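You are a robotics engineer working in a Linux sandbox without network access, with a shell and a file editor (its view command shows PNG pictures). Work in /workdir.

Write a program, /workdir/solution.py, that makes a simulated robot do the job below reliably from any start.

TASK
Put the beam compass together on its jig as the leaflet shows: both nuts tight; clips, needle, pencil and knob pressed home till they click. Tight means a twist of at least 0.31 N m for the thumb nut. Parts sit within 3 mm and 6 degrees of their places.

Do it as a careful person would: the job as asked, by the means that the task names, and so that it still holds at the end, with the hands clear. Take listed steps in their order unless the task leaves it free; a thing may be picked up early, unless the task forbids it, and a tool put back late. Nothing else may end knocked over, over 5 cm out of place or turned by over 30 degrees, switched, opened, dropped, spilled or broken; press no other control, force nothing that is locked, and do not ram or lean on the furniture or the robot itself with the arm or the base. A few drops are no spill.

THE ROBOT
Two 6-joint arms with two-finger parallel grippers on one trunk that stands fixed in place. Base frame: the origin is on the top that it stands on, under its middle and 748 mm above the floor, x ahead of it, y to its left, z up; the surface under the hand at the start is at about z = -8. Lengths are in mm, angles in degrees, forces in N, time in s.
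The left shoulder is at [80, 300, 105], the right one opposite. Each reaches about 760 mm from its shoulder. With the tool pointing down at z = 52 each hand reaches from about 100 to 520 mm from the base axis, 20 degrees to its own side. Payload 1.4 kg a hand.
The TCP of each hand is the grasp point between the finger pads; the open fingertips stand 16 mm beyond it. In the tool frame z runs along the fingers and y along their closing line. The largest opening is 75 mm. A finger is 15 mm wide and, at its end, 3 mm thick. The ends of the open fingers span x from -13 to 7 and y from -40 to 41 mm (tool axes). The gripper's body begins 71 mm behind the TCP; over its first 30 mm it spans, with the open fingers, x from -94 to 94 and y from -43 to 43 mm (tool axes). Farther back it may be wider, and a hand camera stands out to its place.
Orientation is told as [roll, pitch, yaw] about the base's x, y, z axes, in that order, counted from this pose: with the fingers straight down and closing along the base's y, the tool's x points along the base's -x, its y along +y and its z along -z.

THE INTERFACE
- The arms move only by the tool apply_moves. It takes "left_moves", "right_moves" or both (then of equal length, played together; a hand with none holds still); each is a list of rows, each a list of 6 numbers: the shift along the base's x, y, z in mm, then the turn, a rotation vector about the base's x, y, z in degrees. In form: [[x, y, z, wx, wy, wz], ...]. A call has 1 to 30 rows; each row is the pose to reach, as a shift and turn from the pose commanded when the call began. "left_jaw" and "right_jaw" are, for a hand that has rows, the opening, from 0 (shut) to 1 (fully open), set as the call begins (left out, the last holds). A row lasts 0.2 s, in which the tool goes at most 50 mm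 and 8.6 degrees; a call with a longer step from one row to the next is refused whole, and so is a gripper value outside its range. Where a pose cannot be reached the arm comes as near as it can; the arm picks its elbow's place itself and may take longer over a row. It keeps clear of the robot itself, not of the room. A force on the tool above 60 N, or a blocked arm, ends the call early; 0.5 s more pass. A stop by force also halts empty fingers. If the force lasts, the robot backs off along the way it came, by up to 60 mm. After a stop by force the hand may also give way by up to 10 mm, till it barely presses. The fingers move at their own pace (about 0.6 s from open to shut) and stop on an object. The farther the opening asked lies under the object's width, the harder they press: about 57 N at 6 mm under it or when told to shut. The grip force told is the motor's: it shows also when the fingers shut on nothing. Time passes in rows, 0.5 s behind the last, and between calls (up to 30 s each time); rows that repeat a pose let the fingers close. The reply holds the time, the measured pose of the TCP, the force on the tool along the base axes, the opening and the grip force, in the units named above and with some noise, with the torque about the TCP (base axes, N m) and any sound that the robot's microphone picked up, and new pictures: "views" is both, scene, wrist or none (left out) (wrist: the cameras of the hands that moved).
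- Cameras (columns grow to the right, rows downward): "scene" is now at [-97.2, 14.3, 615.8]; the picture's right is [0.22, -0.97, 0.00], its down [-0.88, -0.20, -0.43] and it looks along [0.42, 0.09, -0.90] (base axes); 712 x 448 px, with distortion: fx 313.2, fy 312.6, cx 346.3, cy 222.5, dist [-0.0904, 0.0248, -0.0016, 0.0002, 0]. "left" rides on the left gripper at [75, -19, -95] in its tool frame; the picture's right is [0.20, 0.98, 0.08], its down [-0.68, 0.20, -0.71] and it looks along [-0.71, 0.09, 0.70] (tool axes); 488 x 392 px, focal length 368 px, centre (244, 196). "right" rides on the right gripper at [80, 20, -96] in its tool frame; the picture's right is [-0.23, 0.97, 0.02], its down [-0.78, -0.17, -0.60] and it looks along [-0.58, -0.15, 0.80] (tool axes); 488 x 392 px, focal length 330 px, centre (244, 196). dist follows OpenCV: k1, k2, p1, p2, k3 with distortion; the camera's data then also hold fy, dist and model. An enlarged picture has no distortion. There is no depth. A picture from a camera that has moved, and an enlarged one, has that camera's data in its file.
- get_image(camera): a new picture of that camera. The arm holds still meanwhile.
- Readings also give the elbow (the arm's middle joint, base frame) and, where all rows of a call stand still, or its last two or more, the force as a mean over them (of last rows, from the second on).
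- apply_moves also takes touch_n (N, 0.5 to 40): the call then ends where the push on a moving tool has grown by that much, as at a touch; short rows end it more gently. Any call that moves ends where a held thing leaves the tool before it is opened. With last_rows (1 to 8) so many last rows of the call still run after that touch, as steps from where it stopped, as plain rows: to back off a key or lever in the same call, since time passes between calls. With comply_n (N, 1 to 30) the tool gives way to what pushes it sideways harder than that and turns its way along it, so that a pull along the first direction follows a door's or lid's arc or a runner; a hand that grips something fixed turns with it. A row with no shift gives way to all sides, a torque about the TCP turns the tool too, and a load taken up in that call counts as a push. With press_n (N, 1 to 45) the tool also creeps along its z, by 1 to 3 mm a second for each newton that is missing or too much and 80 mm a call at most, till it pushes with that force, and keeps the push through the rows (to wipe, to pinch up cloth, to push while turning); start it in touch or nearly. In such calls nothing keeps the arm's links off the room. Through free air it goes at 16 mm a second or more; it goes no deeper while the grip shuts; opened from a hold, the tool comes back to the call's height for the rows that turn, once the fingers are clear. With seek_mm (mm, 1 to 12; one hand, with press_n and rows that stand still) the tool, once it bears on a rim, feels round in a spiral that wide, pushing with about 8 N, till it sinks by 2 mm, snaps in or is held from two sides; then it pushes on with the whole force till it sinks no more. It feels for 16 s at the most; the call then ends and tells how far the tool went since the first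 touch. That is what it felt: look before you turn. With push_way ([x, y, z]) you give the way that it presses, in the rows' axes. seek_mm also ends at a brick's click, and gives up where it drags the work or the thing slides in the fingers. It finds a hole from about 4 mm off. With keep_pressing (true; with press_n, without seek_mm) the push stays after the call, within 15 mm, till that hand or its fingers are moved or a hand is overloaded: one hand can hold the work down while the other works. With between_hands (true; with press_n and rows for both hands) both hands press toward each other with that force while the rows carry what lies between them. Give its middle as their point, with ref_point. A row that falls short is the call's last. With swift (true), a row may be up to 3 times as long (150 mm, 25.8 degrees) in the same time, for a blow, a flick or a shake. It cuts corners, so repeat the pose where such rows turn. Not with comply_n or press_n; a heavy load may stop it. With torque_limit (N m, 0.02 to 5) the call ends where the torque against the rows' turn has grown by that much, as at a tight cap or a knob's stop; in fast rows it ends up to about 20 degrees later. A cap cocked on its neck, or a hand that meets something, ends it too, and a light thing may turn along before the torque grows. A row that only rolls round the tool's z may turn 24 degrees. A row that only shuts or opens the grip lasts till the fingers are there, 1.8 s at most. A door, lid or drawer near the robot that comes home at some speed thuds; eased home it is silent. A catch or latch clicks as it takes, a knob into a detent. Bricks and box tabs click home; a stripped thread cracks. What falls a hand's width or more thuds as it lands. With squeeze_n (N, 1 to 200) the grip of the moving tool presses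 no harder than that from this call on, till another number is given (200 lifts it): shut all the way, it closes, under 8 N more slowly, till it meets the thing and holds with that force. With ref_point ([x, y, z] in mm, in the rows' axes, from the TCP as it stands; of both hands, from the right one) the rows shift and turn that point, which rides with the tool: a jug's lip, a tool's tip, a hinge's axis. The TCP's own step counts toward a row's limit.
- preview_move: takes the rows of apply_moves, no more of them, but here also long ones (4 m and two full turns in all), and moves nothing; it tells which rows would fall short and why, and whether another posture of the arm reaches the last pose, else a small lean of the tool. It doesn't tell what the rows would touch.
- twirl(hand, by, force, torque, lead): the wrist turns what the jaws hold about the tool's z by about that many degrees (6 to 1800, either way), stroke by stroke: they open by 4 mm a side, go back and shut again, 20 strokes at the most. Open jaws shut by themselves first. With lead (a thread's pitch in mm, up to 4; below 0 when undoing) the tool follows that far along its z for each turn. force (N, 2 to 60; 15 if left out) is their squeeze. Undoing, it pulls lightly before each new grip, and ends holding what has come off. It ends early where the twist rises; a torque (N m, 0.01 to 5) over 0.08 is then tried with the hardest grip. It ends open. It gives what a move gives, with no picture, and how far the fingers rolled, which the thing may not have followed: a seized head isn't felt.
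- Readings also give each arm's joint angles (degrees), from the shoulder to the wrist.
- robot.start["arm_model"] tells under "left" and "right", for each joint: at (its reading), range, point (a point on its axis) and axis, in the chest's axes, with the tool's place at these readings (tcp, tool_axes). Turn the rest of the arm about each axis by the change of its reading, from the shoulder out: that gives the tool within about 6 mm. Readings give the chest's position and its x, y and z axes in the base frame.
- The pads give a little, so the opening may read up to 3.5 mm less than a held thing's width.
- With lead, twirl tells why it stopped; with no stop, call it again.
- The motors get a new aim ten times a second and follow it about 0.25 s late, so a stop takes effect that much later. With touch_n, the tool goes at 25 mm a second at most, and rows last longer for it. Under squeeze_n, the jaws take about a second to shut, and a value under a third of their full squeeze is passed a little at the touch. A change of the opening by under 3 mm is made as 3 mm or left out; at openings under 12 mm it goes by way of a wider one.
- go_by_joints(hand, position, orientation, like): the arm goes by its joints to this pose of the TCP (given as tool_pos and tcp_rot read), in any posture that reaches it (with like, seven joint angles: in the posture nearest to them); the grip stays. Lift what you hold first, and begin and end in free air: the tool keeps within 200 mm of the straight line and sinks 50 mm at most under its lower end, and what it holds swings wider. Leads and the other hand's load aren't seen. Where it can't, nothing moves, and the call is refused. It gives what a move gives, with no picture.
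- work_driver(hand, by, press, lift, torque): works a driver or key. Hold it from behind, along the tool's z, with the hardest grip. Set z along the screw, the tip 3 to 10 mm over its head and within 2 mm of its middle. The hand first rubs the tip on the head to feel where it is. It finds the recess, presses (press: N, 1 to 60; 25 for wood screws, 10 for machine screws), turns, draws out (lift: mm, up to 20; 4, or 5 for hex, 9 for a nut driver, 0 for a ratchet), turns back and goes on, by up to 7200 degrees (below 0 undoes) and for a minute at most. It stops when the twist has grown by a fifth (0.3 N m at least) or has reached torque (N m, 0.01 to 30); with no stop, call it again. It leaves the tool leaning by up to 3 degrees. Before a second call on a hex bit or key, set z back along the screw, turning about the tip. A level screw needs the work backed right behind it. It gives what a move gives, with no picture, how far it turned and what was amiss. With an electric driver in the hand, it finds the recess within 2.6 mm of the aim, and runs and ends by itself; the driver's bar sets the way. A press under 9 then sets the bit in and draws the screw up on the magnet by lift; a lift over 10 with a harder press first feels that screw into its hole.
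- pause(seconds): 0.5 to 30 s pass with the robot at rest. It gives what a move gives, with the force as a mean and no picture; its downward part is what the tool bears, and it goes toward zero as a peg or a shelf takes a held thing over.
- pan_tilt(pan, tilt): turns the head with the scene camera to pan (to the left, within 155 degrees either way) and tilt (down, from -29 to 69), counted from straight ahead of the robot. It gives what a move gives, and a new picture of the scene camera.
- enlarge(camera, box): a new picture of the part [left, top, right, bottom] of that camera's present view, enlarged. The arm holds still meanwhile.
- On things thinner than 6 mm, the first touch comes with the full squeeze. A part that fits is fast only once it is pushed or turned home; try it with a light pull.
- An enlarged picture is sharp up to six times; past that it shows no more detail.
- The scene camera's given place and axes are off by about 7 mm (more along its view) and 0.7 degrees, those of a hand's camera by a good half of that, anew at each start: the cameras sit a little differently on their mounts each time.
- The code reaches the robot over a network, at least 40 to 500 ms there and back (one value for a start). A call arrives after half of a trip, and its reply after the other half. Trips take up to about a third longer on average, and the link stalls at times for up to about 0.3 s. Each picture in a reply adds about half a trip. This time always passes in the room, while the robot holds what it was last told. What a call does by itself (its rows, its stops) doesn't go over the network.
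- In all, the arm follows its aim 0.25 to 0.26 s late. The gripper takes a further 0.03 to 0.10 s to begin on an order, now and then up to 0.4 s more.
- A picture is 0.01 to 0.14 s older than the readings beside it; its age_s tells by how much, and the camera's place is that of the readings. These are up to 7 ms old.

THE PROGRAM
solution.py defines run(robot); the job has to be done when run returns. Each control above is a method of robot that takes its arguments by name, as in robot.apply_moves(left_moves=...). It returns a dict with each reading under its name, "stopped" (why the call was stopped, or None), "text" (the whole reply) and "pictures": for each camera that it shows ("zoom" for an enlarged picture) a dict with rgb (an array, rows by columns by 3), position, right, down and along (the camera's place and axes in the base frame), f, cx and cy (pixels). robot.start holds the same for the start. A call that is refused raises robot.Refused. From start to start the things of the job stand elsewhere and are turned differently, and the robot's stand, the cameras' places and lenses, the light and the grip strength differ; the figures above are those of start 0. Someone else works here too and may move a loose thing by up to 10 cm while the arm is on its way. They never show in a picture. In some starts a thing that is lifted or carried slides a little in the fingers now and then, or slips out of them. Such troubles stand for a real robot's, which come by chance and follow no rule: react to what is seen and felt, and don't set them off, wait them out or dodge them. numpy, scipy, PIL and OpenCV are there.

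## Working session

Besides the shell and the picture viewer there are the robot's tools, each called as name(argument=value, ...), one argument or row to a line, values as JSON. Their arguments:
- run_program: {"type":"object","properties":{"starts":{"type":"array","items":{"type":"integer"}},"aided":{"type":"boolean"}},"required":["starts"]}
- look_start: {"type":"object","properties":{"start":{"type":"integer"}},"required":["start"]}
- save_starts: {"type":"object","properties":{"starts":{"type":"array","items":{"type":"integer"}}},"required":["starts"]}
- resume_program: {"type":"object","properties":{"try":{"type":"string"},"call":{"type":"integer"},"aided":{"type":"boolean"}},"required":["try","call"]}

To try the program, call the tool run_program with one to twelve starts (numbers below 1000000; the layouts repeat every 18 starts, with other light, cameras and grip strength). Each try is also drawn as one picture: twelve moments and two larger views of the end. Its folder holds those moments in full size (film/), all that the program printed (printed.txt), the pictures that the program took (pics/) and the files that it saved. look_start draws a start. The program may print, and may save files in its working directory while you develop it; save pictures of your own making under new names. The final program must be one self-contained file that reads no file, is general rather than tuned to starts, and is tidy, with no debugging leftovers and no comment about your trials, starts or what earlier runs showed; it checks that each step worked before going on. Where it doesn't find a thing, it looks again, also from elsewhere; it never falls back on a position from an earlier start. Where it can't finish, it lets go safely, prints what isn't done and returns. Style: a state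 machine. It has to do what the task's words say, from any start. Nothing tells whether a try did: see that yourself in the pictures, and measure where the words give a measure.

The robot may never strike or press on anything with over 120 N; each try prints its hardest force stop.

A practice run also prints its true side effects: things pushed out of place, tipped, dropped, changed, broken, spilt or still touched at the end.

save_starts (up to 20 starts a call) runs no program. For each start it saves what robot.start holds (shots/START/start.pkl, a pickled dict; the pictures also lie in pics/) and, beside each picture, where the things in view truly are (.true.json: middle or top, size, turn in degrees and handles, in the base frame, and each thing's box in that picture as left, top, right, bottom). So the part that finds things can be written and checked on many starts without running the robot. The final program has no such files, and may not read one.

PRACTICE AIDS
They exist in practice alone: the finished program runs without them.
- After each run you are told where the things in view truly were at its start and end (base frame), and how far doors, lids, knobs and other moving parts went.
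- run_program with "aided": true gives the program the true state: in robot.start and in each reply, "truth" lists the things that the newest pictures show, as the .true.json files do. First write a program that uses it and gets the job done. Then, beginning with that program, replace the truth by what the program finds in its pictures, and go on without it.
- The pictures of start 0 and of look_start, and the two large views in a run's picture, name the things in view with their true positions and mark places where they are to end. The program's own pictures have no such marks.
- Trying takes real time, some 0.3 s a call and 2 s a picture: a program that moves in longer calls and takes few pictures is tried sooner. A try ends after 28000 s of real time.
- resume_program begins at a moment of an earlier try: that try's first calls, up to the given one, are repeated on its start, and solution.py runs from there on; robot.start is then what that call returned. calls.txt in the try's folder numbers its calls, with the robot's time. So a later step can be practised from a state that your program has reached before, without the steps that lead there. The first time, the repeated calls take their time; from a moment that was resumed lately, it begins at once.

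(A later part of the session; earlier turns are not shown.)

```bash
cd /workdir && cat src/h_planner.py src/i_assembly.py
```

```text
# --------------------------------------------------------------------------- choosing a grasp

PITCHES = np.arange(-180, 180, 7.5)
STOPOVER_SPOTS = np.array([(0, -44, 21.8), (-120, -44, 21.8), (120, -44, 21.8)])
STOPOVER_COST = 6


@dataclass
class Move:
    """A hand takes a thing, with its tool at a pose that counts from the thing, and brings it to the target."""
    hand: str
    tool: np.ndarray
    width: float
    opening: float
    standoff: float
    target: np.ndarray
    final: bool
    cost: float


@lru_cache
def grips_of(kind, scale):
    """Tool poses in the thing's frame, with the width between the fingers and the way back that clears the thing."""
    tools, widths, standoffs = [], [], []
    for (point, axis, width, reach), side, pitch in itertools.product(kind.grips, (-1, 1), PITCHES):
        along = rotation(axis * pitch) @ (-Z if abs(axis[2]) < 0.5 else Y)
        position = np.array(point) * scale + along * (reach * scale - FINGERTIP)
        tool = frame(position, np.c_[np.cross(side * axis, along), side * axis, along])
        inside = carry(inverse(tool), thinned(kind.shape.points, 200) * scale)
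        standoff = FINGERTIP - inside[np.abs(inside[:, 0]) < 25, 2].min()
        if standoff < 55:
            tools, widths, standoffs = tools + [tool], widths + [width * scale], standoffs + [standoff + 6]
    return np.array(tools), np.array(widths), np.array(standoffs)


def cheapest_route(costs, toll):
    """The cost of up to three moves from place 0 to place 1, and (hand, place, twin, grip) of both ends of each."""
    best, levels = costs.min(axis=2), []
    lying = np.where(np.arange(costs.shape[1]) == 1, 0, np.inf)
    for _ in range(3):
        holding = (best + lying[:, None]).min(axis=1)
        levels.insert(0, (holding, lying))
        lying = (best + holding[:, None]).min(axis=(0, 2)) + toll
        total, lying[:2] = lying[0] - toll, (np.inf, 0)
    place, route = 0, []
    for holding, lying in levels:
        if place != 1:
            hand, grip = np.unravel_index((best[:, place] + holding).argmin(), holding.shape)
            ends = place, (best[hand, :, grip] + lying).argmin()
            route += [(hand, end, costs[hand, end, :, grip].argmin(), grip) for end in ends]
            place = ends[1]
    return total, route


class Planner:
    """Finds grasps that bring a thing to its goal, if need be by way of stopovers on the jig's base."""

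    def __init__(self, belief, room, reachable):
        self.belief, self.room, self.reachable = belief, room, reachable
        self.shunned, self.stops = [], 0

    def stopovers(self, thing):
        kind, scale, poses = thing.kind, self.belief.scale, []
        obstacles = self.room.obstacles(None, [thing], with_arm=False)
        for spot, turn in itertools.product(STOPOVER_SPOTS * scale, kind.stands):
            for yaw in range(0, dict(kind.rests)[turn], 30):
                pose = kind.resting(turn, yaw, spot, scale)
                points = carry(pose, thinned(kind.shape.points, 100) * scale)
                underside = points[points[:, 2] < spot[2] + 1] / scale - 3 * Z
                if (JIG.shape.clearance(underside).max() < 0
                        and self.room.distances(carry(self.room.table(), points + 9 * Z), obstacles).min() > 8):
                    poses.append(self.room.table() @ pose)
        return poses

    def strain(self, hand, tools, standoffs, lifts, least_margins):
        """A cost of each tool pose, endless unless the arm also reaches it lifted and drawn back."""
        poses = np.array([tools] * 3)
        poses[1, :, 2, 3] += lifts
        poses[2, :, :3, 3] -= tools[:, :3, 2] * standoffs[:, None]
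        joints, margins = self.belief.joints_to_reach(hand, poses)
        margin, lean = margins.min(axis=0), np.degrees(np.arccos(np.clip(-tools[:, 2, 2], -1, 1)))
        cost = np.minimum(lean / 25, 2) * lean / 25 + (np.maximum(14 - margin, 0) / 7) ** 2
        cost += (joints[0, :, 5] / 100) ** 2 + (joints[0, :, 4] / 45) ** 4
        cost += 12 * np.maximum(tools[:, 2] @ self.room.eyes.mount[hand][:, 2] + 0.35, 0)
        for failed_hand, failed in self.shunned:
            cost += (failed_hand == hand) * 8 * np.exp(-np.sum((joints[0] - failed) ** 2, axis=1) / 25 ** 2)
        return np.where(margin > least_margins, cost, np.inf)

    def crowding(self, hand, joints, width, obstacles, spares):
        """A cost of the nearness of other things, the narrowest gap, and the widest opening that is worth having."""
        choices = []
        for spare in spares:
            gap = self.room.gaps(hand, joints, self.room.hand_probes(hand, width + spare), obstacles)[0]
            choices.append(((max(5 - gap, 0) / 2.5) ** 2 + (spares[0] - spare) / 10, gap, width + spare))
            if gap > 5:
                break
        return min(choices)

    def grips(self, thing):
        """The ways to grip a thing. For one that is held, the last of them is the present grip."""
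        tools, widths, standoffs = grips_of(thing.kind, round(self.belief.scale, 2))
        if thing.carrier not in HANDS:
            return tools, widths, standoffs
        present = inverse(thing.pose)
        like = np.abs(twins_of(thing.kind, 1)[:, None] @ tools - present)[..., :3].sum(axis=(2, 3)).min(axis=0).argmin()
        return np.vstack([tools, [present]]), np.r_[widths, widths[like]], np.r_[standoffs, standoffs[like]]

    def search(self, thing, places, step, leeway):
        """The first move of the cheapest route from the first of the places to the second, or None."""
        (tools, widths, standoffs), twins = self.grips(thing), twins_of(thing.kind, self.belief.scale)
        poses = (np.array(places)[:, None] @ twins)[:, :, None] @ tools
        present = (np.arange(len(tools)) == len(tools) - 1) & (thing.carrier in HANDS)
        worth_trying = -poses[..., 2, 2] > np.where(poses[..., 2, 3] < 50, 0.45, -0.15)
        if step.fastening == "screw":
            worth_trying[1] &= np.abs(poses[1, ..., 2, 0] + 0.19) < np.where(present, 0.33, 0.2)
        costs = np.full((2, *worth_trying.shape), np.inf)
        grip = np.nonzero(worth_trying)[2]
        for cost, hand in zip(costs, HANDS):
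            cost[worth_trying] = self.strain(hand, poses[worth_trying], standoffs[grip], step.lift, 3 - 3 * present[grip])
            if step.fastening == "screw":
                cost[1] += 10 * np.isinf(cost[1]).mean(axis=0) - 6
            if thing.carrier in HANDS:
                cost[0] = np.inf
                cost[0, 0, -1] = 0 if hand == thing.carrier else np.inf
        obstacles = self.room.obstacles(None, [thing], with_arm=False)
        openings = {(side, 0, 0, len(tools) - 1): 0 for side in (0, 1) if thing.carrier in HANDS}
        for _ in range(1500):
            total, route = cheapest_route(costs, STOPOVER_COST * (1 + self.stops))
            if total == np.inf:
                break
            joints = {end: self.belief.joints_to_reach(HANDS[end[0]], poses[end[1:]])[0] for end in route}
            unchecked = [end for end in joints if end not in openings]
            for end in unchecked:
                spares = (9,) if end[1] == 1 else (20, 13, 8)
                cost, gap, openings[end] = self.crowding(HANDS[end[0]], joints[end], widths[end[3]], obstacles, spares)
                allowed = leeway if end[1] == 0 else 4 if present[end[3]] else 0.1
                costs[end] += min(cost, 4) + 8 * max(0.5 - gap, 0) / allowed if 0.5 - gap < allowed else np.inf
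            if unchecked:
                continue
            (side, _, twin, grip), (_, place, other_twin, _) = route[:2]
            refused = [end for end in route[thing.carrier in HANDS:2] if not self.reachable(HANDS[side], joints[end])]
            if not refused:
                return Move(HANDS[side], twins[twin] @ tools[grip], widths[grip], openings[route[0]], standoffs[grip],
                            places[place] @ twins[other_twin] @ inverse(twins[twin]), place == 1, total)
            costs[refused[0]] = np.inf
        return None

    def pushing_grip(self, thing, hand, neighbours):
        """The grip on a seated thing with which a hand pushes down best, keeping well off the neighbours."""
        (tools, widths, standoffs), twins = self.grips(thing), twins_of(thing.kind, self.belief.scale)
        tools = (twins[:, None] @ tools).reshape(-1, 4, 4)
        widths, standoffs, pose = np.tile(widths, len(twins)), np.tile(standoffs, len(twins)), self.belief.pose(thing)
        costs, best = self.strain(hand, pose @ tools, standoffs, 0, 2), None
        obstacles = self.room.obstacles(None, [thing], with_arm=False)
        for k in np.argsort(costs):
            if costs[k] >= (best.cost if best else np.inf):
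                break
            joints = self.belief.joints_to_reach(hand, pose @ tools[k])[0]
            crowded, gap, opening = self.crowding(hand, joints, widths[k], obstacles, (20, 13))
            room = self.room.gaps(hand, joints, self.room.hand_probes(hand, opening), neighbours)[0]
            cost = costs[k] + crowded + (max(30 - room, 0) / 8) ** 2
            if gap > 0.5 and cost < (best.cost if best else 40):
                best = Move(hand, tools[k], widths[k], opening, standoffs[k], pose, True, cost)
        if best is None:
            raise Trouble(f"the {hand} hand finds no grip on the {thing.name}")
        return best

    def first_move(self, thing, goal, step, leeway):
        """How to begin bringing a thing to its goal, or None. The leeway allows for doubt about where it lies."""
        ends = [self.belief.pose(thing), goal]
        move = self.search(thing, ends, step, leeway)
        if move is None or move.cost > STOPOVER_COST + 3:
            move = self.search(thing, ends + self.stopovers(thing), step, leeway) or move
        return move


# --------------------------------------------------------------------------- the assembly

@dataclass
class Step:
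    """A part goes down onto its seat on the base.

    depth: how far above the seat it first may touch. entry: how far it then sinks without force.
    play: the misses along x and y, and about x, y and z, that still let it enter.
    """
    part: str
    base: str
    seat: tuple
    depth: float
    entry: float
    play: tuple
    fastening: str = "place"

    @property
    def presser(self):
        return HANDS[self.base == "pencil head" or self.seat[0] > 0]

    @property
    def rest(self):
        return self.depth - self.entry

    @property
    def lift(self):
        return max(self.depth + 9, 17)


HEADS = ("needle head", "pencil head")
STEPS = [
    Step("needle head", "jig", (-75, 0, 56.2), 7, 7, (0.3, 0.3, 2, 2, 0.8)),
    Step("pencil head", "jig", (75, 0, 56.2), 7, 7, (0.3, 0.3, 2, 2, 0.8)),
    Step("beam", "jig", (0, 0, 77.7), 33.5, 33.5, (1.5, 0.2, 2, 0.8, 0.12)),
    Step("pad 1", "needle head", (0, 0, 37.5), 17.5, 17.5, (0.5, 0.22, 2, 2, 1)),
    Step("pad 2", "pencil head", (0, 0, 37.5), 17.5, 17.5, (0.5, 0.22, 2, 2, 1)),
    Step("nut 1", "needle head", (0, 0, 45.5), 9.5, 2, (0.5, 0.5, 2, 2, 90), "screw"),
    Step("nut 2", "pencil head", (0, 0, 45.5), 9.5, 2, (0.5, 0.5, 2, 2, 90), "screw"),
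    Step("clip 1", "beam", (-112, 0, 1.55), 10.2, 8, (0.35, 0.5, 2, 2, 2), "press"),
    Step("clip 2", "beam", (112, 0, 1.55), 10.2, 8, (0.35, 0.5, 2, 2, 2), "press"),
    Step("needle", "needle head", (0, -30.1, -31.3), 52.8, 50, (0.8, 0.8, 1.5, 1.5, 90), "press"),
    Step("pencil", "pencil head", (0, -30.1, -31.3), 52.8, 50, (0.8, 0.8, 1.5, 1.5, 90), "press"),
    Step("knob", "needle", (0, 0, 96.7), 11.9, 9, (0.5, 0.5, 2, 2, 90), "press"),
]


class Assembly:
    """Knows where each part belongs, and looks how far it is from there."""

    def __init__(self, things, belief, eyes):
        self.things, self.belief, self.eyes, self.jig = things, belief, eyes, things["jig"]

    def seat(self, step):
        """Where the step's part belongs, by where its base is now."""
        belief, base, jig = self.belief, self.things[step.base], self.belief.pose(self.jig)
        mouth = nearest_twin(base.kind, belief.pose(base), jig, belief.scale)
        mouth = mouth @ frame((step.seat + Z * step.depth) * belief.scale)
        pose = moved(mouth, turn=turn_onto(mouth[:3, 2], jig[:3, 2])) @ frame(-Z * step.depth * belief.scale)
        if step.part == "beam":
            first, second = (carry(inverse(pose) @ belief.pose(self.things[name]), 50 * Z * belief.scale)
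                             for name in HEADS)
            pose = pose @ frame(Y * (first + second) / 2, turn_onto(X, (second - first) * (1, 1, 0)))
        return pose

    def offset(self, step):
        """Shift and turn of the step's part from its seat, in the seat's axes."""
        part, seat = self.things[step.part], self.seat(step)
        pose = nearest_twin(part.kind, self.belief.pose(part), seat, self.belief.scale)
        return step_between(frame(), inverse(seat) @ pose)

    def height(self, step):
        return self.offset(step)[2]

    def entered(self, step):
        offset = self.offset(step)
        return length(offset[:2]) < 3.5 and -5 < offset[2] < step.depth * self.belief.scale and length(offset[3:]) < 12

    def seated(self, step):
        offset = self.offset(step)
        return length(offset[:3]) < 2.5 and length(offset[3:]) < 5.5

    def nose(self, step):
        """The middle of the part's underside."""
        return carry(self.seat(step), self.offset(step)[:3])

    def tool_for(self, step, height):
        """The tool pose that holds the step's part so high above its seat."""
        part, seat = self.things[step.part], self.seat(step) @ frame(Z * height)
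        pose = nearest_twin(part.kind, self.belief.pose(part), seat, self.belief.scale)
        return seat @ inverse(pose) @ self.belief.pose(part.carrier)

    def expect(self, step, height=0):
        """Supposes that the part sits so high above its seat."""
        part, pose = self.things[step.part], self.seat(step) @ frame(Z * height)
        doubt = spread((0.5, 0.5, 1), min(2, 60 / part.kind.shape.radius))
        self.belief.put(part, inverse(self.belief.pose(self.jig)) @ pose, doubt, self.jig)

    def unsettle(self):
        """Allows for what a touch does to the jig and the parts that sit loosely on it."""
        self.belief.loosen(self.jig, spread((0.2, 0.2, 0), (0, 0, 0.07)))
        for thing in self.belief.located():
            if thing.carrier is self.jig:
                self.belief.loosen(thing, spread((0.25, 0.25, 0.05), min(0.7, 25 / thing.kind.shape.radius)))

    def watch(self, step, *cameras):
        """Looks at the step's part together with what it goes onto. Tells of the part what Eyes.observe does."""
        part = self.things[step.part]
        points = np.vstack([self.eyes.corners(part), carry(self.seat(step), circle(20, step.depth - 15))])
        names = dict.fromkeys(["jig", *(HEADS if step.part == "beam" else ()), step.base, step.part])
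        things = [self.things[name] for name in names]
        verdicts = [self.eyes.look(camera, things, points, 12)[-1] for camera in cameras]
        return max((verdict for verdict in verdicts if verdict is not None), default=None)
```

```bash
cd /workdir && cat src/j_hands.py
```

```text
# --------------------------------------------------------------------------- handling

TIGHT_TORQUE = 0.7  # N m as read, which includes the wrist's friction
SEATED_TORQUE = 0.2
FULL_SQUEEZE, LIGHT_SQUEEZE = 200, 20


def tolerance(axes, shifts, turns):
    return np.kron(np.eye(2), axes[:3, :3]) @ np.sqrt(spread(shifts, turns))


class Hand:
    """What one arm can do, guided by its camera."""

    def __init__(self, arm, eyes, assembly):
        self.arm, self.eyes, self.assembly = arm, eyes, assembly
        self.name, self.link, self.belief, self.room = arm.hand, arm.link, arm.belief, arm.room

    @property
    def parked(self):
        return np.abs(self.arm.joints - PARKED[self.name]).max() < 5

    def park(self):
        if not self.parked:
            self.arm.travel(PARKED[self.name])

    def withdraw(self, lift):
        """Ends every push, and lifts what the hand carries or else lets go and parks."""
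        arm = self.arm
        arm.relax()
        if arm.held() and self.holds():
            arm.slide(moved(arm.pose, Z * lift), 6)
            return
        for thing in arm.held():
            self.belief.lose(thing)
        if not self.parked:
            arm.set_jaw(arm.opening + 11 * self.holds())
            arm.slide(arm.pose @ frame(-Z * 30), 6)
            self.park()

    def hover(self, tool, height, opening=None):
        self.arm.travel(self.arm.raised(self.belief.joints_to_reach(self.name, tool)[0], height), opening)

    def viewpoints(self, point, distance):
        """Joint angles, well clear of everything, at which the camera sees a point from that distance."""
        turns = [rotation(Z * yaw) @ rotation((roll, pitch, 0)) @ FINGERS_DOWN
                 for yaw in range(-180, 180, 20) for pitch in (-20, 0, 20, 40, 55) for roll in (-25, 0, 25)]
        ahead = carry(self.eyes.mount[self.name], unit((0, -0.15, 1)) * distance)
        tools = np.array([frame(point - turn @ ahead, turn) for turn in turns])
        joints, margins = self.belief.joints_to_reach(self.name, tools)
        joints = thinned(joints[(margins > 8) & (np.abs(joints[:, 0]) < 75)], 60)
        if len(joints):
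            probes = self.room.hand_probes(self.name, WIDEST_OPENING)
            joints = joints[self.room.gaps(self.name, joints, probes, self.room.obstacles(self.name)) > 45]
        return joints

    def view(self, point, distance):
        """Turns the camera to a point, if the arm can."""
        views = self.viewpoints(point, distance)
        if len(views):
            self.arm.travel(views[np.linalg.norm(views - PARKED[self.name], axis=1).argmin()], WIDEST_OPENING)
        return len(views) > 0

    def calibrate(self):
        """Shows the jig to the camera in postures that differ as much as may be."""
        arm, jig = self.arm, self.assembly.jig
        self.belief.forget_errors(self.name)
        views = np.vstack([self.viewpoints(carry(self.belief.pose(jig), 50 * Z), distance) for distance in (280, 380)])
        seen, verdicts = [arm.joints], []
        for count in range(min(5, len(views))):
            apart = np.linalg.norm(views[:, None] - np.array(seen), axis=2).min(axis=1)
            seen.append(views[apart.argmax() if count else apart.argmin()])
            arm.travel(seen[-1], 40 if count == 0 else WIDEST_OPENING)
            if count == 0:
                self.eyes.balance(self.name)
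                self.eyes.look_at_fingers(self.name)
                arm.set_jaw(WIDEST_OPENING)
            verdicts += self.eyes.look(self.name, [jig], border=40)
        if verdicts.count(False) > 1:
            raise Trouble(f"the {self.name} camera does not see the jig as it should")

    def aim(self, look, miss, allowed, tries):
        """Looks and corrects by turns until the miss, a step and the point that it is about, is small enough.

        Gives the last miss as a share of what is allowed."""
        for count in range(tries + 1):
            look()
            step, point = miss()
            share = np.abs(np.linalg.solve(allowed, step)).max()
            if share < 1 or count == tries:
                return share
            self.arm.correct(step, point, allowed)

    def aim_tips(self, look, goal, shifts, turns):
        def miss():
            tips = self.arm.pose @ frame(Z * FINGERTIP)
            return step_between(tips, goal() @ frame(Z * FINGERTIP)), tips[:3, 3]

        if self.aim(look, miss, tolerance(self.arm.pose, shifts, turns), 5) > 2.5:
            raise Trouble(f"the {self.name} hand does not get into place")

    def holds(self):
        return self.arm.opening > 2 and self.link.reading[f"{self.name}_gripper_force"] > 8

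    def inspect_grip(self, thing):
        """Sees how the thing sits in the fingers, where it may have slid."""
        for shift, turn in ((1, 1.5), (4, 12)):
            self.belief.loosen(thing, spread(shift, turn))
            if self.holds() and self.eyes.look(self.name, [thing]) != [False]:
                return
        raise Trouble(f"the {thing.name} is not in the hand as it should be")

    def approach(self, thing, move):
        """Hovers over a thing and looks at what lies around it."""
        self.arm.relax()
        self.hover(self.belief.pose(thing) @ move.tool @ frame(-Z * move.standoff), 45, max(move.opening, 50))
        corners = self.eyes.corners(thing)
        around = [other for other in self.belief.located() if other is not thing and other.kind.shape.clearance(
            carry(inverse(self.belief.pose(other)), corners)).min() < 70]
        if around:
            self.eyes.look(self.name, around, corners, 90)

    def grip(self, thing, move):
        def goal(back):
            return self.belief.pose(thing) @ move.tool @ frame(-Z * back)

        def look():
            if self.eyes.look(self.name, [thing]) == [False]:
                raise Missing(thing)

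        if length(step_between(self.arm.pose, goal(move.standoff)) - 45 * np.eye(6)[2]) > 20:
            self.approach(thing, move)
            look()
        self.arm.slide(goal(move.standoff), 8, opening=move.opening)
        self.aim_tips(look, lambda: goal(move.standoff), (2, (move.opening - move.width) / 8, 2), 1.5)
        self.arm.slide(goal(0), 4)
        self.aim_tips(look, lambda: goal(0), (1.2, 1.5, 1), 1.5)
        self.arm.set_jaw(0, squeeze_n=FULL_SQUEEZE)

    def lift(self, thing, height):
        self.belief.hand_over(thing, self.name)
        self.arm.slide(moved(self.arm.pose, Z * height), 6)
        self.inspect_grip(thing)

    def let_go(self, thing, standoff):
        self.arm.set_jaw(self.arm.opening + 11)
        self.belief.hand_over(thing, self.assembly.jig)
        self.arm.slide(self.arm.pose @ frame(-Z * standoff), 6)

    def set_down(self, thing, move):
        def goal(height):
            return moved(move.target, Z * height) @ inverse(thing.pose)

        def look():
            self.eyes.look(self.name, [self.assembly.jig, thing], self.eyes.corners(thing), 70)

        look()
        self.arm.slide(goal(5), 6)
        self.aim_tips(look, lambda: goal(4), (2.5, 2.5, 2), 2)
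        spot = self.belief.pose(thing)[:3, 3]
        self.arm.dip(spot, spot[2] - move.target[2, 3] + 0.5)
        self.let_go(thing, move.standoff)
        self.belief.loosen(thing, spread(1.5, 3))
        look()

    def insert(self, step):
        """Aims the held part just over its seat's mouth and dips it in, until it sinks."""
        arm, assembly = self.arm, self.assembly
        top, entry = step.depth * self.belief.scale, np.clip(step.entry, 3, 5)
        entered = top - min(0.4 * step.entry, 1.5)

        def look():
            if assembly.watch(step, self.name) is False:
                self.inspect_grip(assembly.things[step.part])

        def miss():
            nose, away = assembly.nose(step), np.r_[aside, top, 0, 0, 0] - assembly.offset(step)
            return np.kron(np.eye(2), assembly.seat(step)[:3, :3]) @ away - 4 * arm.lowering(nose), nose

        assembly.watch(step, self.name, "scene")
        arm.slide(assembly.tool_for(step, top + 6), 5)
        for way in ((0, 0), (0, 0), (0, 1), (0, -1), (1, 0), (-1, 0)):
            aside = 1.3 * np.multiply(way, step.play[:2])
            assembly.watch(step, "scene")
            allowed = tolerance(assembly.seat(step), (*step.play[:2], 1), step.play[2:])
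            allowed[:, 2] = 2 * arm.lowering(assembly.nose(step))
            self.aim(look, miss, allowed, 14)
            for _ in range(2):
                arm.dip(assembly.nose(step), assembly.height(step) - top + entry + 1)
                assembly.unsettle()
                self.belief.loosen(assembly.things[step.part], spread(0.3, 0.5))
                look()
                if assembly.height(step) < entered:
                    return
            arm.dip(assembly.nose(step), -4.5)
        raise Trouble(f"the {step.part} does not enter")

    def lower(self, step):
        """Lets the entered part down as far as it goes without force."""
        for _ in range(3):
            self.arm.slide(self.assembly.tool_for(step, step.rest + 1), 4, free=False)
            self.belief.loosen(self.assembly.things[step.part], spread(0.5, 0.5))
            self.assembly.watch(step, self.name)
            if self.assembly.height(step) < step.rest + 3.5:
                return
        raise Trouble(f"the {step.part} sticks on its way down")

    def ring(self, step, height, grip):
        """Joint angles, clockwise, along the longest turn that the hand can make with this grip on the nut."""
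        nut = self.assembly.seat(step) @ frame(Z * height)
        poses = np.array([nut @ frame(turn=Z * yaw) @ grip for yaw in range(360, -360, -3)])
        joints, margins = self.belief.joints_to_reach(self.name, poses)
        return max((run[1:] for run in np.split(joints, np.flatnonzero(margins < 2))), key=len)

    def wind(self, step, grip):
        """Turns the held nut as far as the wrist goes. True once it is tight."""
        def ahead():
            ring = self.ring(step, max(self.assembly.height(step) - 1.5, -0.3), grip)
            return ring[ring[:, 5] < self.arm.joints[5] - 2]

        with contextlib.suppress(Stopped):
            while len(ahead()) > 2 and self.link.moment(self.name)[2] < SEATED_TORQUE:
                self.arm.follow(ahead()[:40], 33, free=False, squeeze_n=LIGHT_SQUEEZE, torque_limit=SEATED_TORQUE)
        for joints in ahead()[:15]:
            self.arm.play([joints] * 2, squeeze_n=FULL_SQUEEZE)
            if self.link.moment(self.name)[2] > TIGHT_TORQUE:
                self.arm.set_jaw(0)
                return True
        return False

    def screw(self, step):
        """Screws the nut down, stroke by stroke, until it is tight on its seat."""
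        arm, assembly = self.arm, self.assembly
        grip = inverse(nearest_twin(NUT, self.belief.pose(assembly.things[step.part]), frame(), self.belief.scale)) @ arm.pose
        regrips = [frame(3.5 * Z, rotation(-Y * lean) @ FINGERS_DOWN) @ frame(-Z * FINGERTIP) for lean in range(0, 25, 4)]
        regrip = max(regrips, key=lambda each: min(len(self.ring(step, step.depth + 4, each)), 60))
        for _ in range(40):
            height, start = assembly.height(step), arm.joints[5]
            assembly.expect(step, height)
            tight, grip = self.wind(step, grip), regrip
            assembly.unsettle()
            assembly.expect(step, max(height - (start - arm.joints[5]) / 240, 0))
            arm.set_jaw(56)
            if assembly.watch(step, self.name) is False:
                raise Missing(assembly.things[step.part])
            if tight and assembly.height(step) < 1.5:
                arm.slide(moved(arm.pose, Z * 22), 6)
                return
            ring = self.ring(step, assembly.height(step) + 1, grip)
            arm.follow(np.vstack([ring[ring[:, 5] > arm.joints[5]][::-1], ring[0]]), 45)
            goal = moved(self.belief.frames(self.name, ring[0])[6], -Z)
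            self.aim_tips(lambda: assembly.watch(step, self.name), lambda: goal, (1.2, 2, 1.2), (2, 2, 10))
            arm.set_jaw(0, squeeze_n=LIGHT_SQUEEZE)
            arm.set_jaw(0)
        raise Trouble(f"the {step.part} does not get tight")

    def press(self, step, helper):
        """Pushes the gripped part down ever harder until it clicks, while the helper keeps the beam from tipping."""
        across, up = self.belief.pose(self.assembly.jig)[:3, 1:3].T
        along, start, braced = np.cross(across, up), self.arm.pose, helper.arm.motors
        wrist = helper.arm.windup(braced)[:, 3:]
        for force in range(6, 49, 3):
            brace = 0.3 * force * across * (step.base != "beam") - (10 + 0.5 * force) * up
            easing = -(along @ wrist) @ (brace @ wrist) / length(along @ wrist) ** 2
            helper.arm.push(braced, brace + along * np.clip(easing, -10, 10))
            joints = self.belief.joints_to_reach(self.name, moved(start, Z * (self.arm.pose - start)[2, 3]))[0]
            self.arm.push(joints, -force * up)
            if self.link.clicked:
                break
        for arm in (self.arm, helper.arm):
            arm.push(arm.motors, np.zeros(3))
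```

```bash
cd /workdir && cat src/k_job.py; cat dev/harness.py dev/mk.sh dev/full.py dev/res.py dev/lg.sh dev/off.py dev/ed.py
```

```text
# --------------------------------------------------------------------------- the state machine

MOST_SETBACKS = 10
PRESSING_ROOM = Shape([box(45, 100, (80, 300), "paper")], spacing=100)
KIT = {"jig": JIG, "leaflet": LEAFLET, "beam board": BEAM_BOARD, "needle head": NEEDLE_HEAD, "pencil head": PENCIL_HEAD,
       "pad 1": PAD, "pad 2": PAD, "nut 1": NUT, "nut 2": NUT, "pencil": PENCIL, "needle": NEEDLE,
       "clip 1": CLIP, "clip 2": CLIP, "knob": KNOB, "beam": BEAM, "head board": HEAD_BOARD}
BOARD_SEATS = {BEAM: [(48, 0, 17.3)], **dict.fromkeys((NEEDLE, PENCIL), [(-47.3, -117.1, 12), (3.2, -117.1, 12)])}


class State(Enum):
    """Each state's value names the method of Job that does its work and returns the next state."""
    CLEAR_VIEW = "clear_view"
    CHOOSE_STEP = "choose_step"
    SURVEY = "survey"
    CALIBRATE = "calibrate"
    LOCATE = "locate"
    APPROACH = "approach"
    PLAN = "plan"
    TAKE = "take"
    CARRY = "carry"
    SET_DOWN = "set_down"
    PUT_BACK = "put_back"
    INSERT = "insert"
    PLACE = "place"
    SCREW = "screw"
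    BRACE = "brace"
    PRESS = "press"
    VERIFY = "verify"
    RECOVER = "recover"
    INSPECT = "inspect"
    REPORT = "report"
    DONE = None


class Job:
    def __init__(self, robot):
        self.link = Link(robot)
        self.things = {name: Thing(name, kind) for name, kind in KIT.items()}
        self.jig = self.things["jig"]
        self.belief = Belief(list(self.things.values()))
        self.eyes = Eyes(self.link, self.belief)
        self.finder = Finder(self.eyes, self.jig)
        self.room = Room(self.belief, self.eyes, self.jig)
        self.assembly = Assembly(self.things, self.belief, self.eyes)
        self.hands = {name: Hand(Arm(name, self.link, self.belief, self.room), self.eyes, self.assembly)
                      for name in HANDS}
        self.planner = Planner(self.belief, self.room, self.reachable)
        self.state, self.todo, self.uncalibrated = State.CLEAR_VIEW, list(STEPS), list(HANDS)
        self.move = self.origin = None
        self.setbacks, self.refuted, self.second_chance = [], [], False

    @property
    def step(self):
        return (self.todo or STEPS[-1:])[0]

    @property
    def part(self):
        return self.things[self.step.part]

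    @property
    def hand(self):
        return self.hands[self.move.hand]

    def other(self, hand):
        return self.hands[HANDS[hand.name == "left"]]

    def run(self):
        while self.state is not State.DONE:
            try:
                self.state = getattr(self, self.state.value)()
            except Trouble as trouble:
                print(f"{self.state.name}: {trouble}")
                self.setbacks.append(trouble)
                self.state = State.RECOVER if len(self.setbacks) <= MOST_SETBACKS + 3 else State.REPORT

    def park_hands(self):
        for hand in self.hands.values():
            hand.park()

    def reachable(self, hand, joints):
        self.other(self.hands[hand]).park()
        return self.hands[hand].arm.reaches(joints)

    def seek(self, thing, camera="scene", cells=None, likely=()):
        """Searches for a thing: on its seats on the beam board, then outward from where it was last known."""
        board = self.things["beam board"]
        seats = BOARD_SEATS.get(thing.kind, []) if board.located else []
        likely = [*likely, *(self.belief.pose(board) @ frame(np.array(seat) * self.belief.scale, Z * 90) for seat in seats)]
        return self.finder.find(camera, thing, cells or cells_near(thing.hint), likely, self.refuted)

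    def seek_by_hand(self, thing, likely=()):
        """Searches with the hands' cameras, which see behind what stands in the scene camera's way."""
        for cell in [thing.hint * (1, 1, 0), *cells_near(thing.hint)[:6]]:
            for hand in sorted(self.hands.values(), key=lambda each: length(ARM_FOOT[each.name] - cell)):
                self.other(hand).park()
                self.finder.tiles.clear()
                if hand.view(cell, 330) and self.seek(thing, hand.name, [cell], likely):
                    return True
        return False

    def choose_move(self, leeway):
        move = self.planner.first_move(self.part, self.assembly.seat(self.step), self.step, leeway)
        if move is None:
            raise Trouble(f"no hand can bring the {self.step.part} to its place")
        self.move = move

    def clear_view(self):
        for hand in self.hands.values():
            hand.arm.relax()
            hand.arm.follow([hand.arm.raised(hand.arm.joints, 150), PARKED[hand.name]], 30)
        return State.CHOOSE_STEP

    def choose_step(self):
        if len(self.setbacks) > MOST_SETBACKS:
            self.park_hands()
            return State.REPORT
        if not self.jig.located:
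            return State.SURVEY
        if self.uncalibrated:
            return State.CALIBRATE
        return State.LOCATE if self.todo else State.INSPECT

    def survey(self):
        """Finds the jig and everything around it."""
        self.park_hands()
        self.finder.tiles.clear()
        self.eyes.turn_head(self.jig.hint)
        self.eyes.balance("scene")
        if not (self.seek(self.jig) or self.seek_by_hand(self.jig)):
            raise Trouble("the jig was not found")
        leaflet = self.things["leaflet"]
        behind = self.belief.pose(self.jig) @ LEAFLET.resting(LEAFLET.rests[0][0], 0, 275 * Y, 1)
        self.belief.put(leaflet, behind, spread((40, 40, 3), (0.5, 0.5, 5)))
        self.eyes.look("scene", [leaflet], border=40)
        for thing in self.things.values():
            if not thing.located:
                side = -1 if thing.kind in (NEEDLE_HEAD, PENCIL_HEAD, PAD, NUT, HEAD_BOARD) else 1
                thing.hint = carry(self.belief.pose(self.jig), 250 * side * X)
                (self.finder.trace_board if thing.kind is HEAD_BOARD else self.seek)(thing)
        return State.CHOOSE_STEP

    def calibrate(self):
        self.park_hands()
        self.hands[self.uncalibrated[0]].calibrate()
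        self.uncalibrated.pop(0)
        return State.CHOOSE_STEP

    def locate(self):
        """Makes sure of the jig's place and the part's."""
        for thing in (self.jig, self.part):
            if thing.located and self.eyes.look("scene", [thing], border=30) == [False]:
                self.belief.lose(thing)
        if not self.jig.located:
            return State.SURVEY
        if not self.part.located:
            self.park_hands()
            self.finder.tiles.clear()
            likely = [self.assembly.seat(self.step) @ frame(Z * self.step.rest)] if self.origin is not None else []
            if not (self.seek(self.part, likely=likely) or self.seek_by_hand(self.part, likely)):
                self.refuted.clear()
                raise Trouble(f"the {self.part.name} was not found")
        return State.APPROACH

    def approach(self):
        """Takes a close look at the part, which a former try may have left on its seat."""
        self.choose_move(leeway=15)
        spot = self.eyes.corners(self.part).mean(axis=0)
        self.hand.approach(self.part, self.move)
        if not self.finder.confirm(self.hand.name, self.part):
            self.refuted.append(spot)
            raise Trouble(f"the {self.part.name} is not where it was")
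        if self.assembly.entered(self.step) and self.step.fastening == "press":
            return State.VERIFY
        return State.VERIFY if self.assembly.seated(self.step) and self.step.fastening == "place" else State.PLAN

    def plan(self):
        self.choose_move(leeway=2 + len(self.setbacks))
        return State.CARRY if self.part.carrier in HANDS else State.TAKE

    def take(self):
        self.hand.grip(self.part, self.move)
        if self.assembly.entered(self.step) and self.step.fastening == "screw":
            return State.SCREW
        self.origin, self.second_chance = self.belief.pose(self.part), True
        self.hand.lift(self.part, self.step.lift)
        return State.PLAN

    def carry(self):
        self.hand.hover(moved(self.move.target, Z * self.step.lift) @ inverse(self.part.pose), 25)
        self.hand.inspect_grip(self.part)
        return State.INSERT if self.move.final else State.SET_DOWN

    def set_down(self):
        self.hand.set_down(self.part, self.move)
        self.planner.stops += 1
        if self.planner.stops > 3:
            raise Trouble(f"the {self.step.part} was set down too often")
        return State.CHOOSE_STEP

    def put_back(self):
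        self.move.target = self.origin
        self.hand.hover(moved(self.origin, Z * self.step.lift) @ inverse(self.part.pose), 25)
        return State.SET_DOWN

    def insert(self):
        self.link.clicked = False
        self.hand.insert(self.step)
        return State.SCREW if self.step.fastening == "screw" else State.PLACE

    def place(self):
        self.hand.lower(self.step)
        self.hand.let_go(self.part, self.move.standoff)
        return State.VERIFY

    def screw(self):
        self.hand.screw(self.step)
        return State.VERIFY

    def brace(self):
        """The far hand takes hold of the beam."""
        presser, beam = self.hands[self.step.presser], self.things["beam"]
        presser.park()
        kept_free = PRESSING_ROOM, self.assembly.seat(self.step) @ frame(Z * self.part.kind.grips[0][0][2]), 1
        self.move = self.planner.pushing_grip(beam, self.other(presser).name, [kept_free])
        self.hand.grip(beam, self.move)
        return State.PRESS

    def press(self):
        helper = self.hand
        neighbours = [(shape, pose, 1) for shape, pose in self.eyes.body(helper.name)]
        self.move = self.planner.pushing_grip(self.part, self.step.presser, neighbours)
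        self.hand.grip(self.part, self.move)
        self.hand.press(self.step, helper)
        self.hand.let_go(self.part, self.move.standoff)
        helper.let_go(self.things["beam"], 25)
        if not self.link.clicked:
            raise Trouble(f"the {self.step.part} did not click")
        return State.VERIFY

    def verify(self):
        """A pressed part is home once it has clicked; any other has to be seen on its seat."""
        step = self.step
        pressed = step.fastening == "press" and self.link.clicked
        unpressed = step.fastening == "press" and not pressed
        self.assembly.unsettle()
        self.assembly.expect(step, step.rest * unpressed)
        if self.assembly.watch(step, self.hand.name, "scene") is False and not pressed:
            raise Missing(self.part)
        if unpressed:
            return State.BRACE
        if not (pressed or self.assembly.seated(step)):
            raise Trouble(f"the {step.part} does not sit well")
        self.todo.pop(0)
        self.setbacks, self.refuted, self.origin, self.link.clicked = [], [], None, False
        self.planner = Planner(self.belief, self.room, self.reachable)
        return State.CHOOSE_STEP

    def recover(self):
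        """Frees the hands from the work, and goes on from what is still in them."""
        trouble = self.setbacks[-1]
        if self.move and len(self.setbacks) > 1:
            self.planner.shunned.append((self.hand.name, self.hand.arm.joints))
        for hand in sorted(self.hands.values(), key=lambda each: bool(self.move) and each is not self.hand):
            hand.withdraw(self.step.lift)
        if self.part.located and self.part.carrier in HANDS:
            second_chance, self.second_chance = self.second_chance, False
            return State.PLAN if second_chance and len(self.setbacks) <= MOST_SETBACKS else State.PUT_BACK
        if isinstance(trouble, Missing) and trouble.thing is self.part:
            self.belief.lose(self.part)
        return State.CHOOSE_STEP

    def inspect(self):
        """Looks the finished compass over, with each hand's camera in turn."""
        for hand in self.hands.values():
            self.other(hand).park()
            if hand.view(self.assembly.seat(STEPS[2])[:3, 3], 300):
                self.assembly.unsettle()
                for step in STEPS:
                    self.assembly.watch(step, hand.name)
        self.park_hands()
        self.todo = [step for step in STEPS if not self.assembly.seated(step)]
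        return State.REPORT

    def report(self):
        print("Not done: " + ", ".join(step.part for step in self.todo) if self.todo else "The compass is assembled.")
        return State.DONE


def run(robot):
    Job(robot).run()


# ===================== development harness (not part of the final program)
import pickle, os, sys, time, traceback, re
np.set_printoptions(precision=2, suppress=True, linewidth=200)
class Dev: calls=0; file=None; link=None; truth={}; last=None; job=None
def log(*a):
    if Dev.file is None: Dev.file=open('log.txt','w',buffering=1)
    print(f"{Dev.calls} {Dev.link.reading['time_s'] if Dev.link else 0:.0f}s",*a,file=Dev.file)
_call=Link.call
def call(self,name,**k):
    Dev.link=self; Dev.calls+=1
    try: r=_call(self,name,**k)
    except Trouble as e: log('REFUSED',e); raise
    for t in r.get('truth') or []: Dev.truth[t['name'],tuple(t.get('centre',()))]=dict(t,call=Dev.calls)
    if name=='preview_move' and 'short' in r['text']: log('  preview',r['text'][:330].replace('\n',' | '))
    if name not in('enlarge','get_image','preview_move'):
        extra=[l for l in r['text'].split('\n') if l and not re.match(r'(time_s|left_|right_|chest|head pan|truth|.*joints allow)',l)]
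        if r['stopped'] or (extra and name!='pan_tilt') or name in('twirl',) or 'sound' in r: log('  CALL',name,{a:b for a,b in k.items() if 'moves' not in a},' | '.join(extra)[:400])
    return r
Link.call=call
_sight=Eyes.sight
def sight(self,pic,t,*a):
    s=_sight(self,pic,t,*a); Dev.sights=getattr(Dev,'sights',[])[-3:]+[s]; return s
Eyes.sight=sight
_observe=Eyes.observe
def observe(self,pic,t):
    Dev.sights=[]; B=self.belief; M0,S0=B.relative(self.viewer(pic),t); D0=B.doubt(S0); r=_observe(self,pic,t); M,_=B.relative(self.viewer(pic),t)
    d=step_between(M0,M)
    log('   see',pic.camera,t.name,r,' '.join(f'[{s.score:.2f} e{s.edges:.2f} c{s.colour:.2f} sh{s.share:.2f} su{s.surprise:.0f}]' for s in Dev.sights if s),f'd {length(d[:3]):.1f}mm {length(d[3:]):.1f}deg')
    if DUMP: 
        os.makedirs('dump',exist_ok=True); sh={id(v):k for k,v in _shared().items()}
        pickle.dump(dict(camera=pic.camera,white=pic.white,f=pic.focal,c=pic.centre+.5,jpg=cv2.imencode('.jpg',pic.rgb[...,::-1],[1,95,cv2.IMWRITE_JPEG_SAMPLING_FACTOR,cv2.IMWRITE_JPEG_SAMPLING_FACTOR_444])[1],kind=sh[id(t.kind)],M0=M0,M=M,doubt=D0,ok=r,best=max(filter(None,Dev.sights),key=lambda s:s.score).pose if any(Dev.sights) else None,
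            screens=[(_shapes()[id(a)],b,c) for a,b,c in self.screens(pic,t,M0)]),open(f'dump/{Dev.calls:04d}_{t.name.replace(" ","")}.pkl','wb'))
    if OVERLAYS:
        if not hasattr(pic,'ov'): pic.ov=pic.rgb.copy(); pic.n=Dev.calls
        o=Outline(pic,t.kind.shape,M,self.screens(pic,t,M),600); q=np.round(o.pixels).astype(int)
        for dx,dy in((0,0),(1,0),(0,1),(1,1)): pic.ov[q[:,1]+dy,q[:,0]+dx]=(0,255,0) if r else (255,0,255)
        os.makedirs('ov',exist_ok=True); cv2.imwrite(f'ov/{pic.n:04d}.jpg',pic.ov[...,::-1])
    return r
Eyes.observe=observe
OVERLAYS=True; DUMP=False
def _shapes(): return {**{id(v.shape):k+'.shape' for k,v in globals().items() if isinstance(v,Kind)},**{id(v):f'FINGERS[{k}]' for k,v in FINGERS.items()},**{id(v):f'ARM_BODY[{k}]' for k,v in ARM_BODY.items()},id(CAMERA_BODY):'CAMERA_BODY'}
def _shared(): return {k:v for k,v in globals().items() if isinstance(v,(Kind,Shape)) or (isinstance(v,type) and v.__module__==Kind.__module__)}
def checkpoint(job,tag):
    ids={id(v):k for k,v in _shared().items()}; ids[id(job.link.robot)]='robot'; ids[id(job.finder.tiles)]='tiles'
    class P(pickle.Pickler):
        def persistent_id(s,o): return ids.get(id(o))
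    os.makedirs('ck',exist_ok=True)
    with open(f'ck/{Dev.calls}.pkl','wb') as f: P(f).dump((job,Dev.calls,Dev.truth))
    log('CHECKPOINT',tag,f'cpu {time.process_time():.0f}')
def restore(path,robot):
    class U(pickle.Unpickler):
        def persistent_load(s,k): return robot if k=='robot' else {} if k=='tiles' else globals()[k]
    job,Dev.calls,Dev.truth=U(open(path,'rb')).load(); Dev.link=job.link
    return job
def photo(job,cam,point,border,tag=''):
    p=job.eyes.snap(cam,np.array(point,float),border); os.makedirs('ov',exist_ok=True); cv2.imwrite(f'ov/{Dev.calls:04d}.jpg',p.rgb[...,::-1]); log('photo',cam,tag)
def watcher(J,hand,point,dist=260):
    v=J.hands[hand].viewpoints(point,dist); cams=J.belief.frames(hand,v)[:,6]@J.eyes.mount[hand]; other=J.hands[HANDS[hand=='left']].arm.pose[:3,3]
    d=np.linalg.norm(J.belief.frames(hand,v)[:,6,:2,3]-other[:2],axis=1)-0.5*cams[:,2,3]; J.hands[hand].arm.travel(v[d.argmax()],75)
def run(robot):
    try: main(robot)
    except Exception: log('\n'.join(l for l in traceback.format_exc().split('\n') if not l.startswith('    '))); print('crashed')
    log('END cpu',round(time.process_time()))
    if QUIET: robot.pan_tilt(pan=0,tilt=-29)
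QUIET=True
def aim(self,look,miss,allowed,tries):
    def m():
        s,p=miss(); ax=unit(allowed.T); log('  miss',ax@s,'F',self.link.force(self.name)); Dev.n+=1; return s,p
    Dev.n=0; r=_aim(self,look,m,allowed,tries)
    if tries>5 or r>1: log(' aim',Dev.n,round(r,1))
    return r
_aim=Hand.aim; Hand.aim=aim
def _wrap(name):
    f=getattr(Job,name)
    def g(J):
        if name in('choose_step','insert','press','brace','screw','recover','set_down','carry','inspect','take'): checkpoint(J,name+(' '+J.step.part if J.todo else ''))
        t=time.process_time(); step=J.step if J.todo else None
        try: r=f(J)
        except Trouble as e:
            log('TROUBLE',name,e); Dev.troubles=getattr(Dev,'troubles',0)+1
            if Dev.troubles>MAXTROUBLE: raise RuntimeError('too many')
            raise
        if name=='survey': log('SURVEY',round(J.belief.scale,3),*[f"{t.name}{carry(J.belief.pose(t),t.kind.shape.middle).round() if t.located else ' MISSING'}" for t in J.things.values()])
        if name=='inspect':
            for s in STEPS: log('FINAL',s.part,J.assembly.offset(s).round(1))
        if name in('plan','approach','brace','press'): m=J.move; log('PLAN',step.part,m.hand,'final' if m.final else 'stop',f'cost {m.cost:.1f} open {m.opening:.0f} lean {angle_between((J.belief.pose(J.part)@m.tool)[:3,2],-Z):.0f}/{angle_between((m.target@m.tool)[:3,2],-Z):.0f} cpu {time.process_time()-t:.1f}')
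        if name in('insert','verify','place'): log(name.upper(),step.part,J.assembly.offset(step).round(1))
        return r
    g.__name__=name; setattr(Job,name,g)
MAXTROUBLE=8
def examine(self,c,t,p):
    r=_examine(self,c,t,p); log('  exam',c,t.name,round(r[0],2),carry(r[1],t.kind.shape.middle).round(),'up',r[1][2,:3].round(1)); return r
_examine=Finder.examine; Finder.examine=examine
for _s in State:
    if _s.value and hasattr(Job,_s.value): _wrap(_s.value)
def wind(self,step,g):
    a=self.arm.joints[5]; h=self.assembly.height(step); r=_wind(self,step,g); log(' wind',round(h,1),round(a-self.arm.joints[5]),r); return r
_wind=Hand.wind; Hand.wind=wind
def push(self,q,f):
    p=self.pose; r=_push(self,q,f); log('  push',self.hand[0],f.round(),'F',self.link.force(self.hand).round(),self.link.moment(self.hand).round(1),'d',step_between(p,self.pose).round(1),self.link.clicked); return r
_push=Arm.push; Arm.push=push
def dip(self,point,depth,*a):
    z=self.pose[2,3]; _dip(self,point,depth,*a); log(' dip',round(depth,1),round(z-self.pose[2,3],1),self.link.force(self.hand))
_dip=Arm.dip; Arm.dip=dip
def nudge(self,steps):
    q=self.motors.copy(); _nudge(self,steps); log('  nudge',steps,'got',self.motors-q)
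_nudge=Arm.nudge; Arm.nudge=nudge
def follow(self,way,pace,*a,**k):
    q=self.joints.copy(); lags={w:l.copy() for w,l in self.lags.items()}; _follow(self,way,pace,*a,**k)
    if k.get('free',True):
        with open('lags.txt','a') as f: print(*np.r_[HANDS.index(self.hand),pace,self.joints,joint_loads(self.hand,self.joints),self.ways,way[-1]-(way[-2] if len(way)>1 else q),np.where(self.ways>0,lags[1],lags[-1])+(way[-1]-self.joints)*self.ways].round(2),file=f)
_follow=Arm.follow; Arm.follow=follow
#!/bin/bash
# usage: dev/mk.sh script.py [RESUME path]
cd /workdir; (cat src/*.py dev/harness.py; echo "RESUME='$2'"; cat $1) > solution.py; python3 -m py_compile solution.py
for d in runs/*; do n=${d#runs/}; [[ ${n:0:3} > 011 ]] && rm -rf $d/pics; done; true
def main(robot):
    global QUIET
    Job(robot).run(); QUIET=False
def main(robot):
    global QUIET
    J=restore(RESUME,robot); J.todo=STEPS[12-len(J.todo):]; J.run(); QUIET=False
#!/bin/bash
# lg.sh run pattern-to-drop
d=$(python3 -c "import sys;sys.path.insert(0,'/workdir/dev');from ov import rundir;print(rundir('$1'))"); grep -Ev "${2:-xxxx}" $d/log.txt | sed 's/\. / /g; s/\.\]/]/g; s/  */ /g; s/\[ /[/g; s/ \]/]/g; s/-0\([] ]\)/0\1/g' | cut -c1-${3:-170}
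# exec this: loads src and harness, gives load(run,call)
import glob,os,sys,types
os.chdir('/workdir/tmp')
for f in sorted(glob.glob('/workdir/src/*.py'))+['/workdir/dev/harness.py']: exec(compile(open(f).read(),f,'exec'))
sys.path.insert(0,'/workdir/dev'); from ov import rundir
def load(run,call):
    J=restore(f'{rundir(run)}/ck/{call}.pkl',None); J.planner.reachable=lambda *a:True; return J
def ed(name,*pairs):
    import glob
    p=glob.glob(f'/workdir/src/{name}_*.py')[0] if len(name)==1 else '/workdir/'+name; s=open(p).read()
    for a,b in zip(pairs[::2],pairs[1::2]):
        if isinstance(a,tuple):
            i=s.index(a[0]); j=s.index(a[1],i) if a[1] else len(s); s=s[:i]+b+s[j:]
        else:
            assert a in s,(name,a); s=s.replace(a,b)
    open(p,'w').write(s)
```

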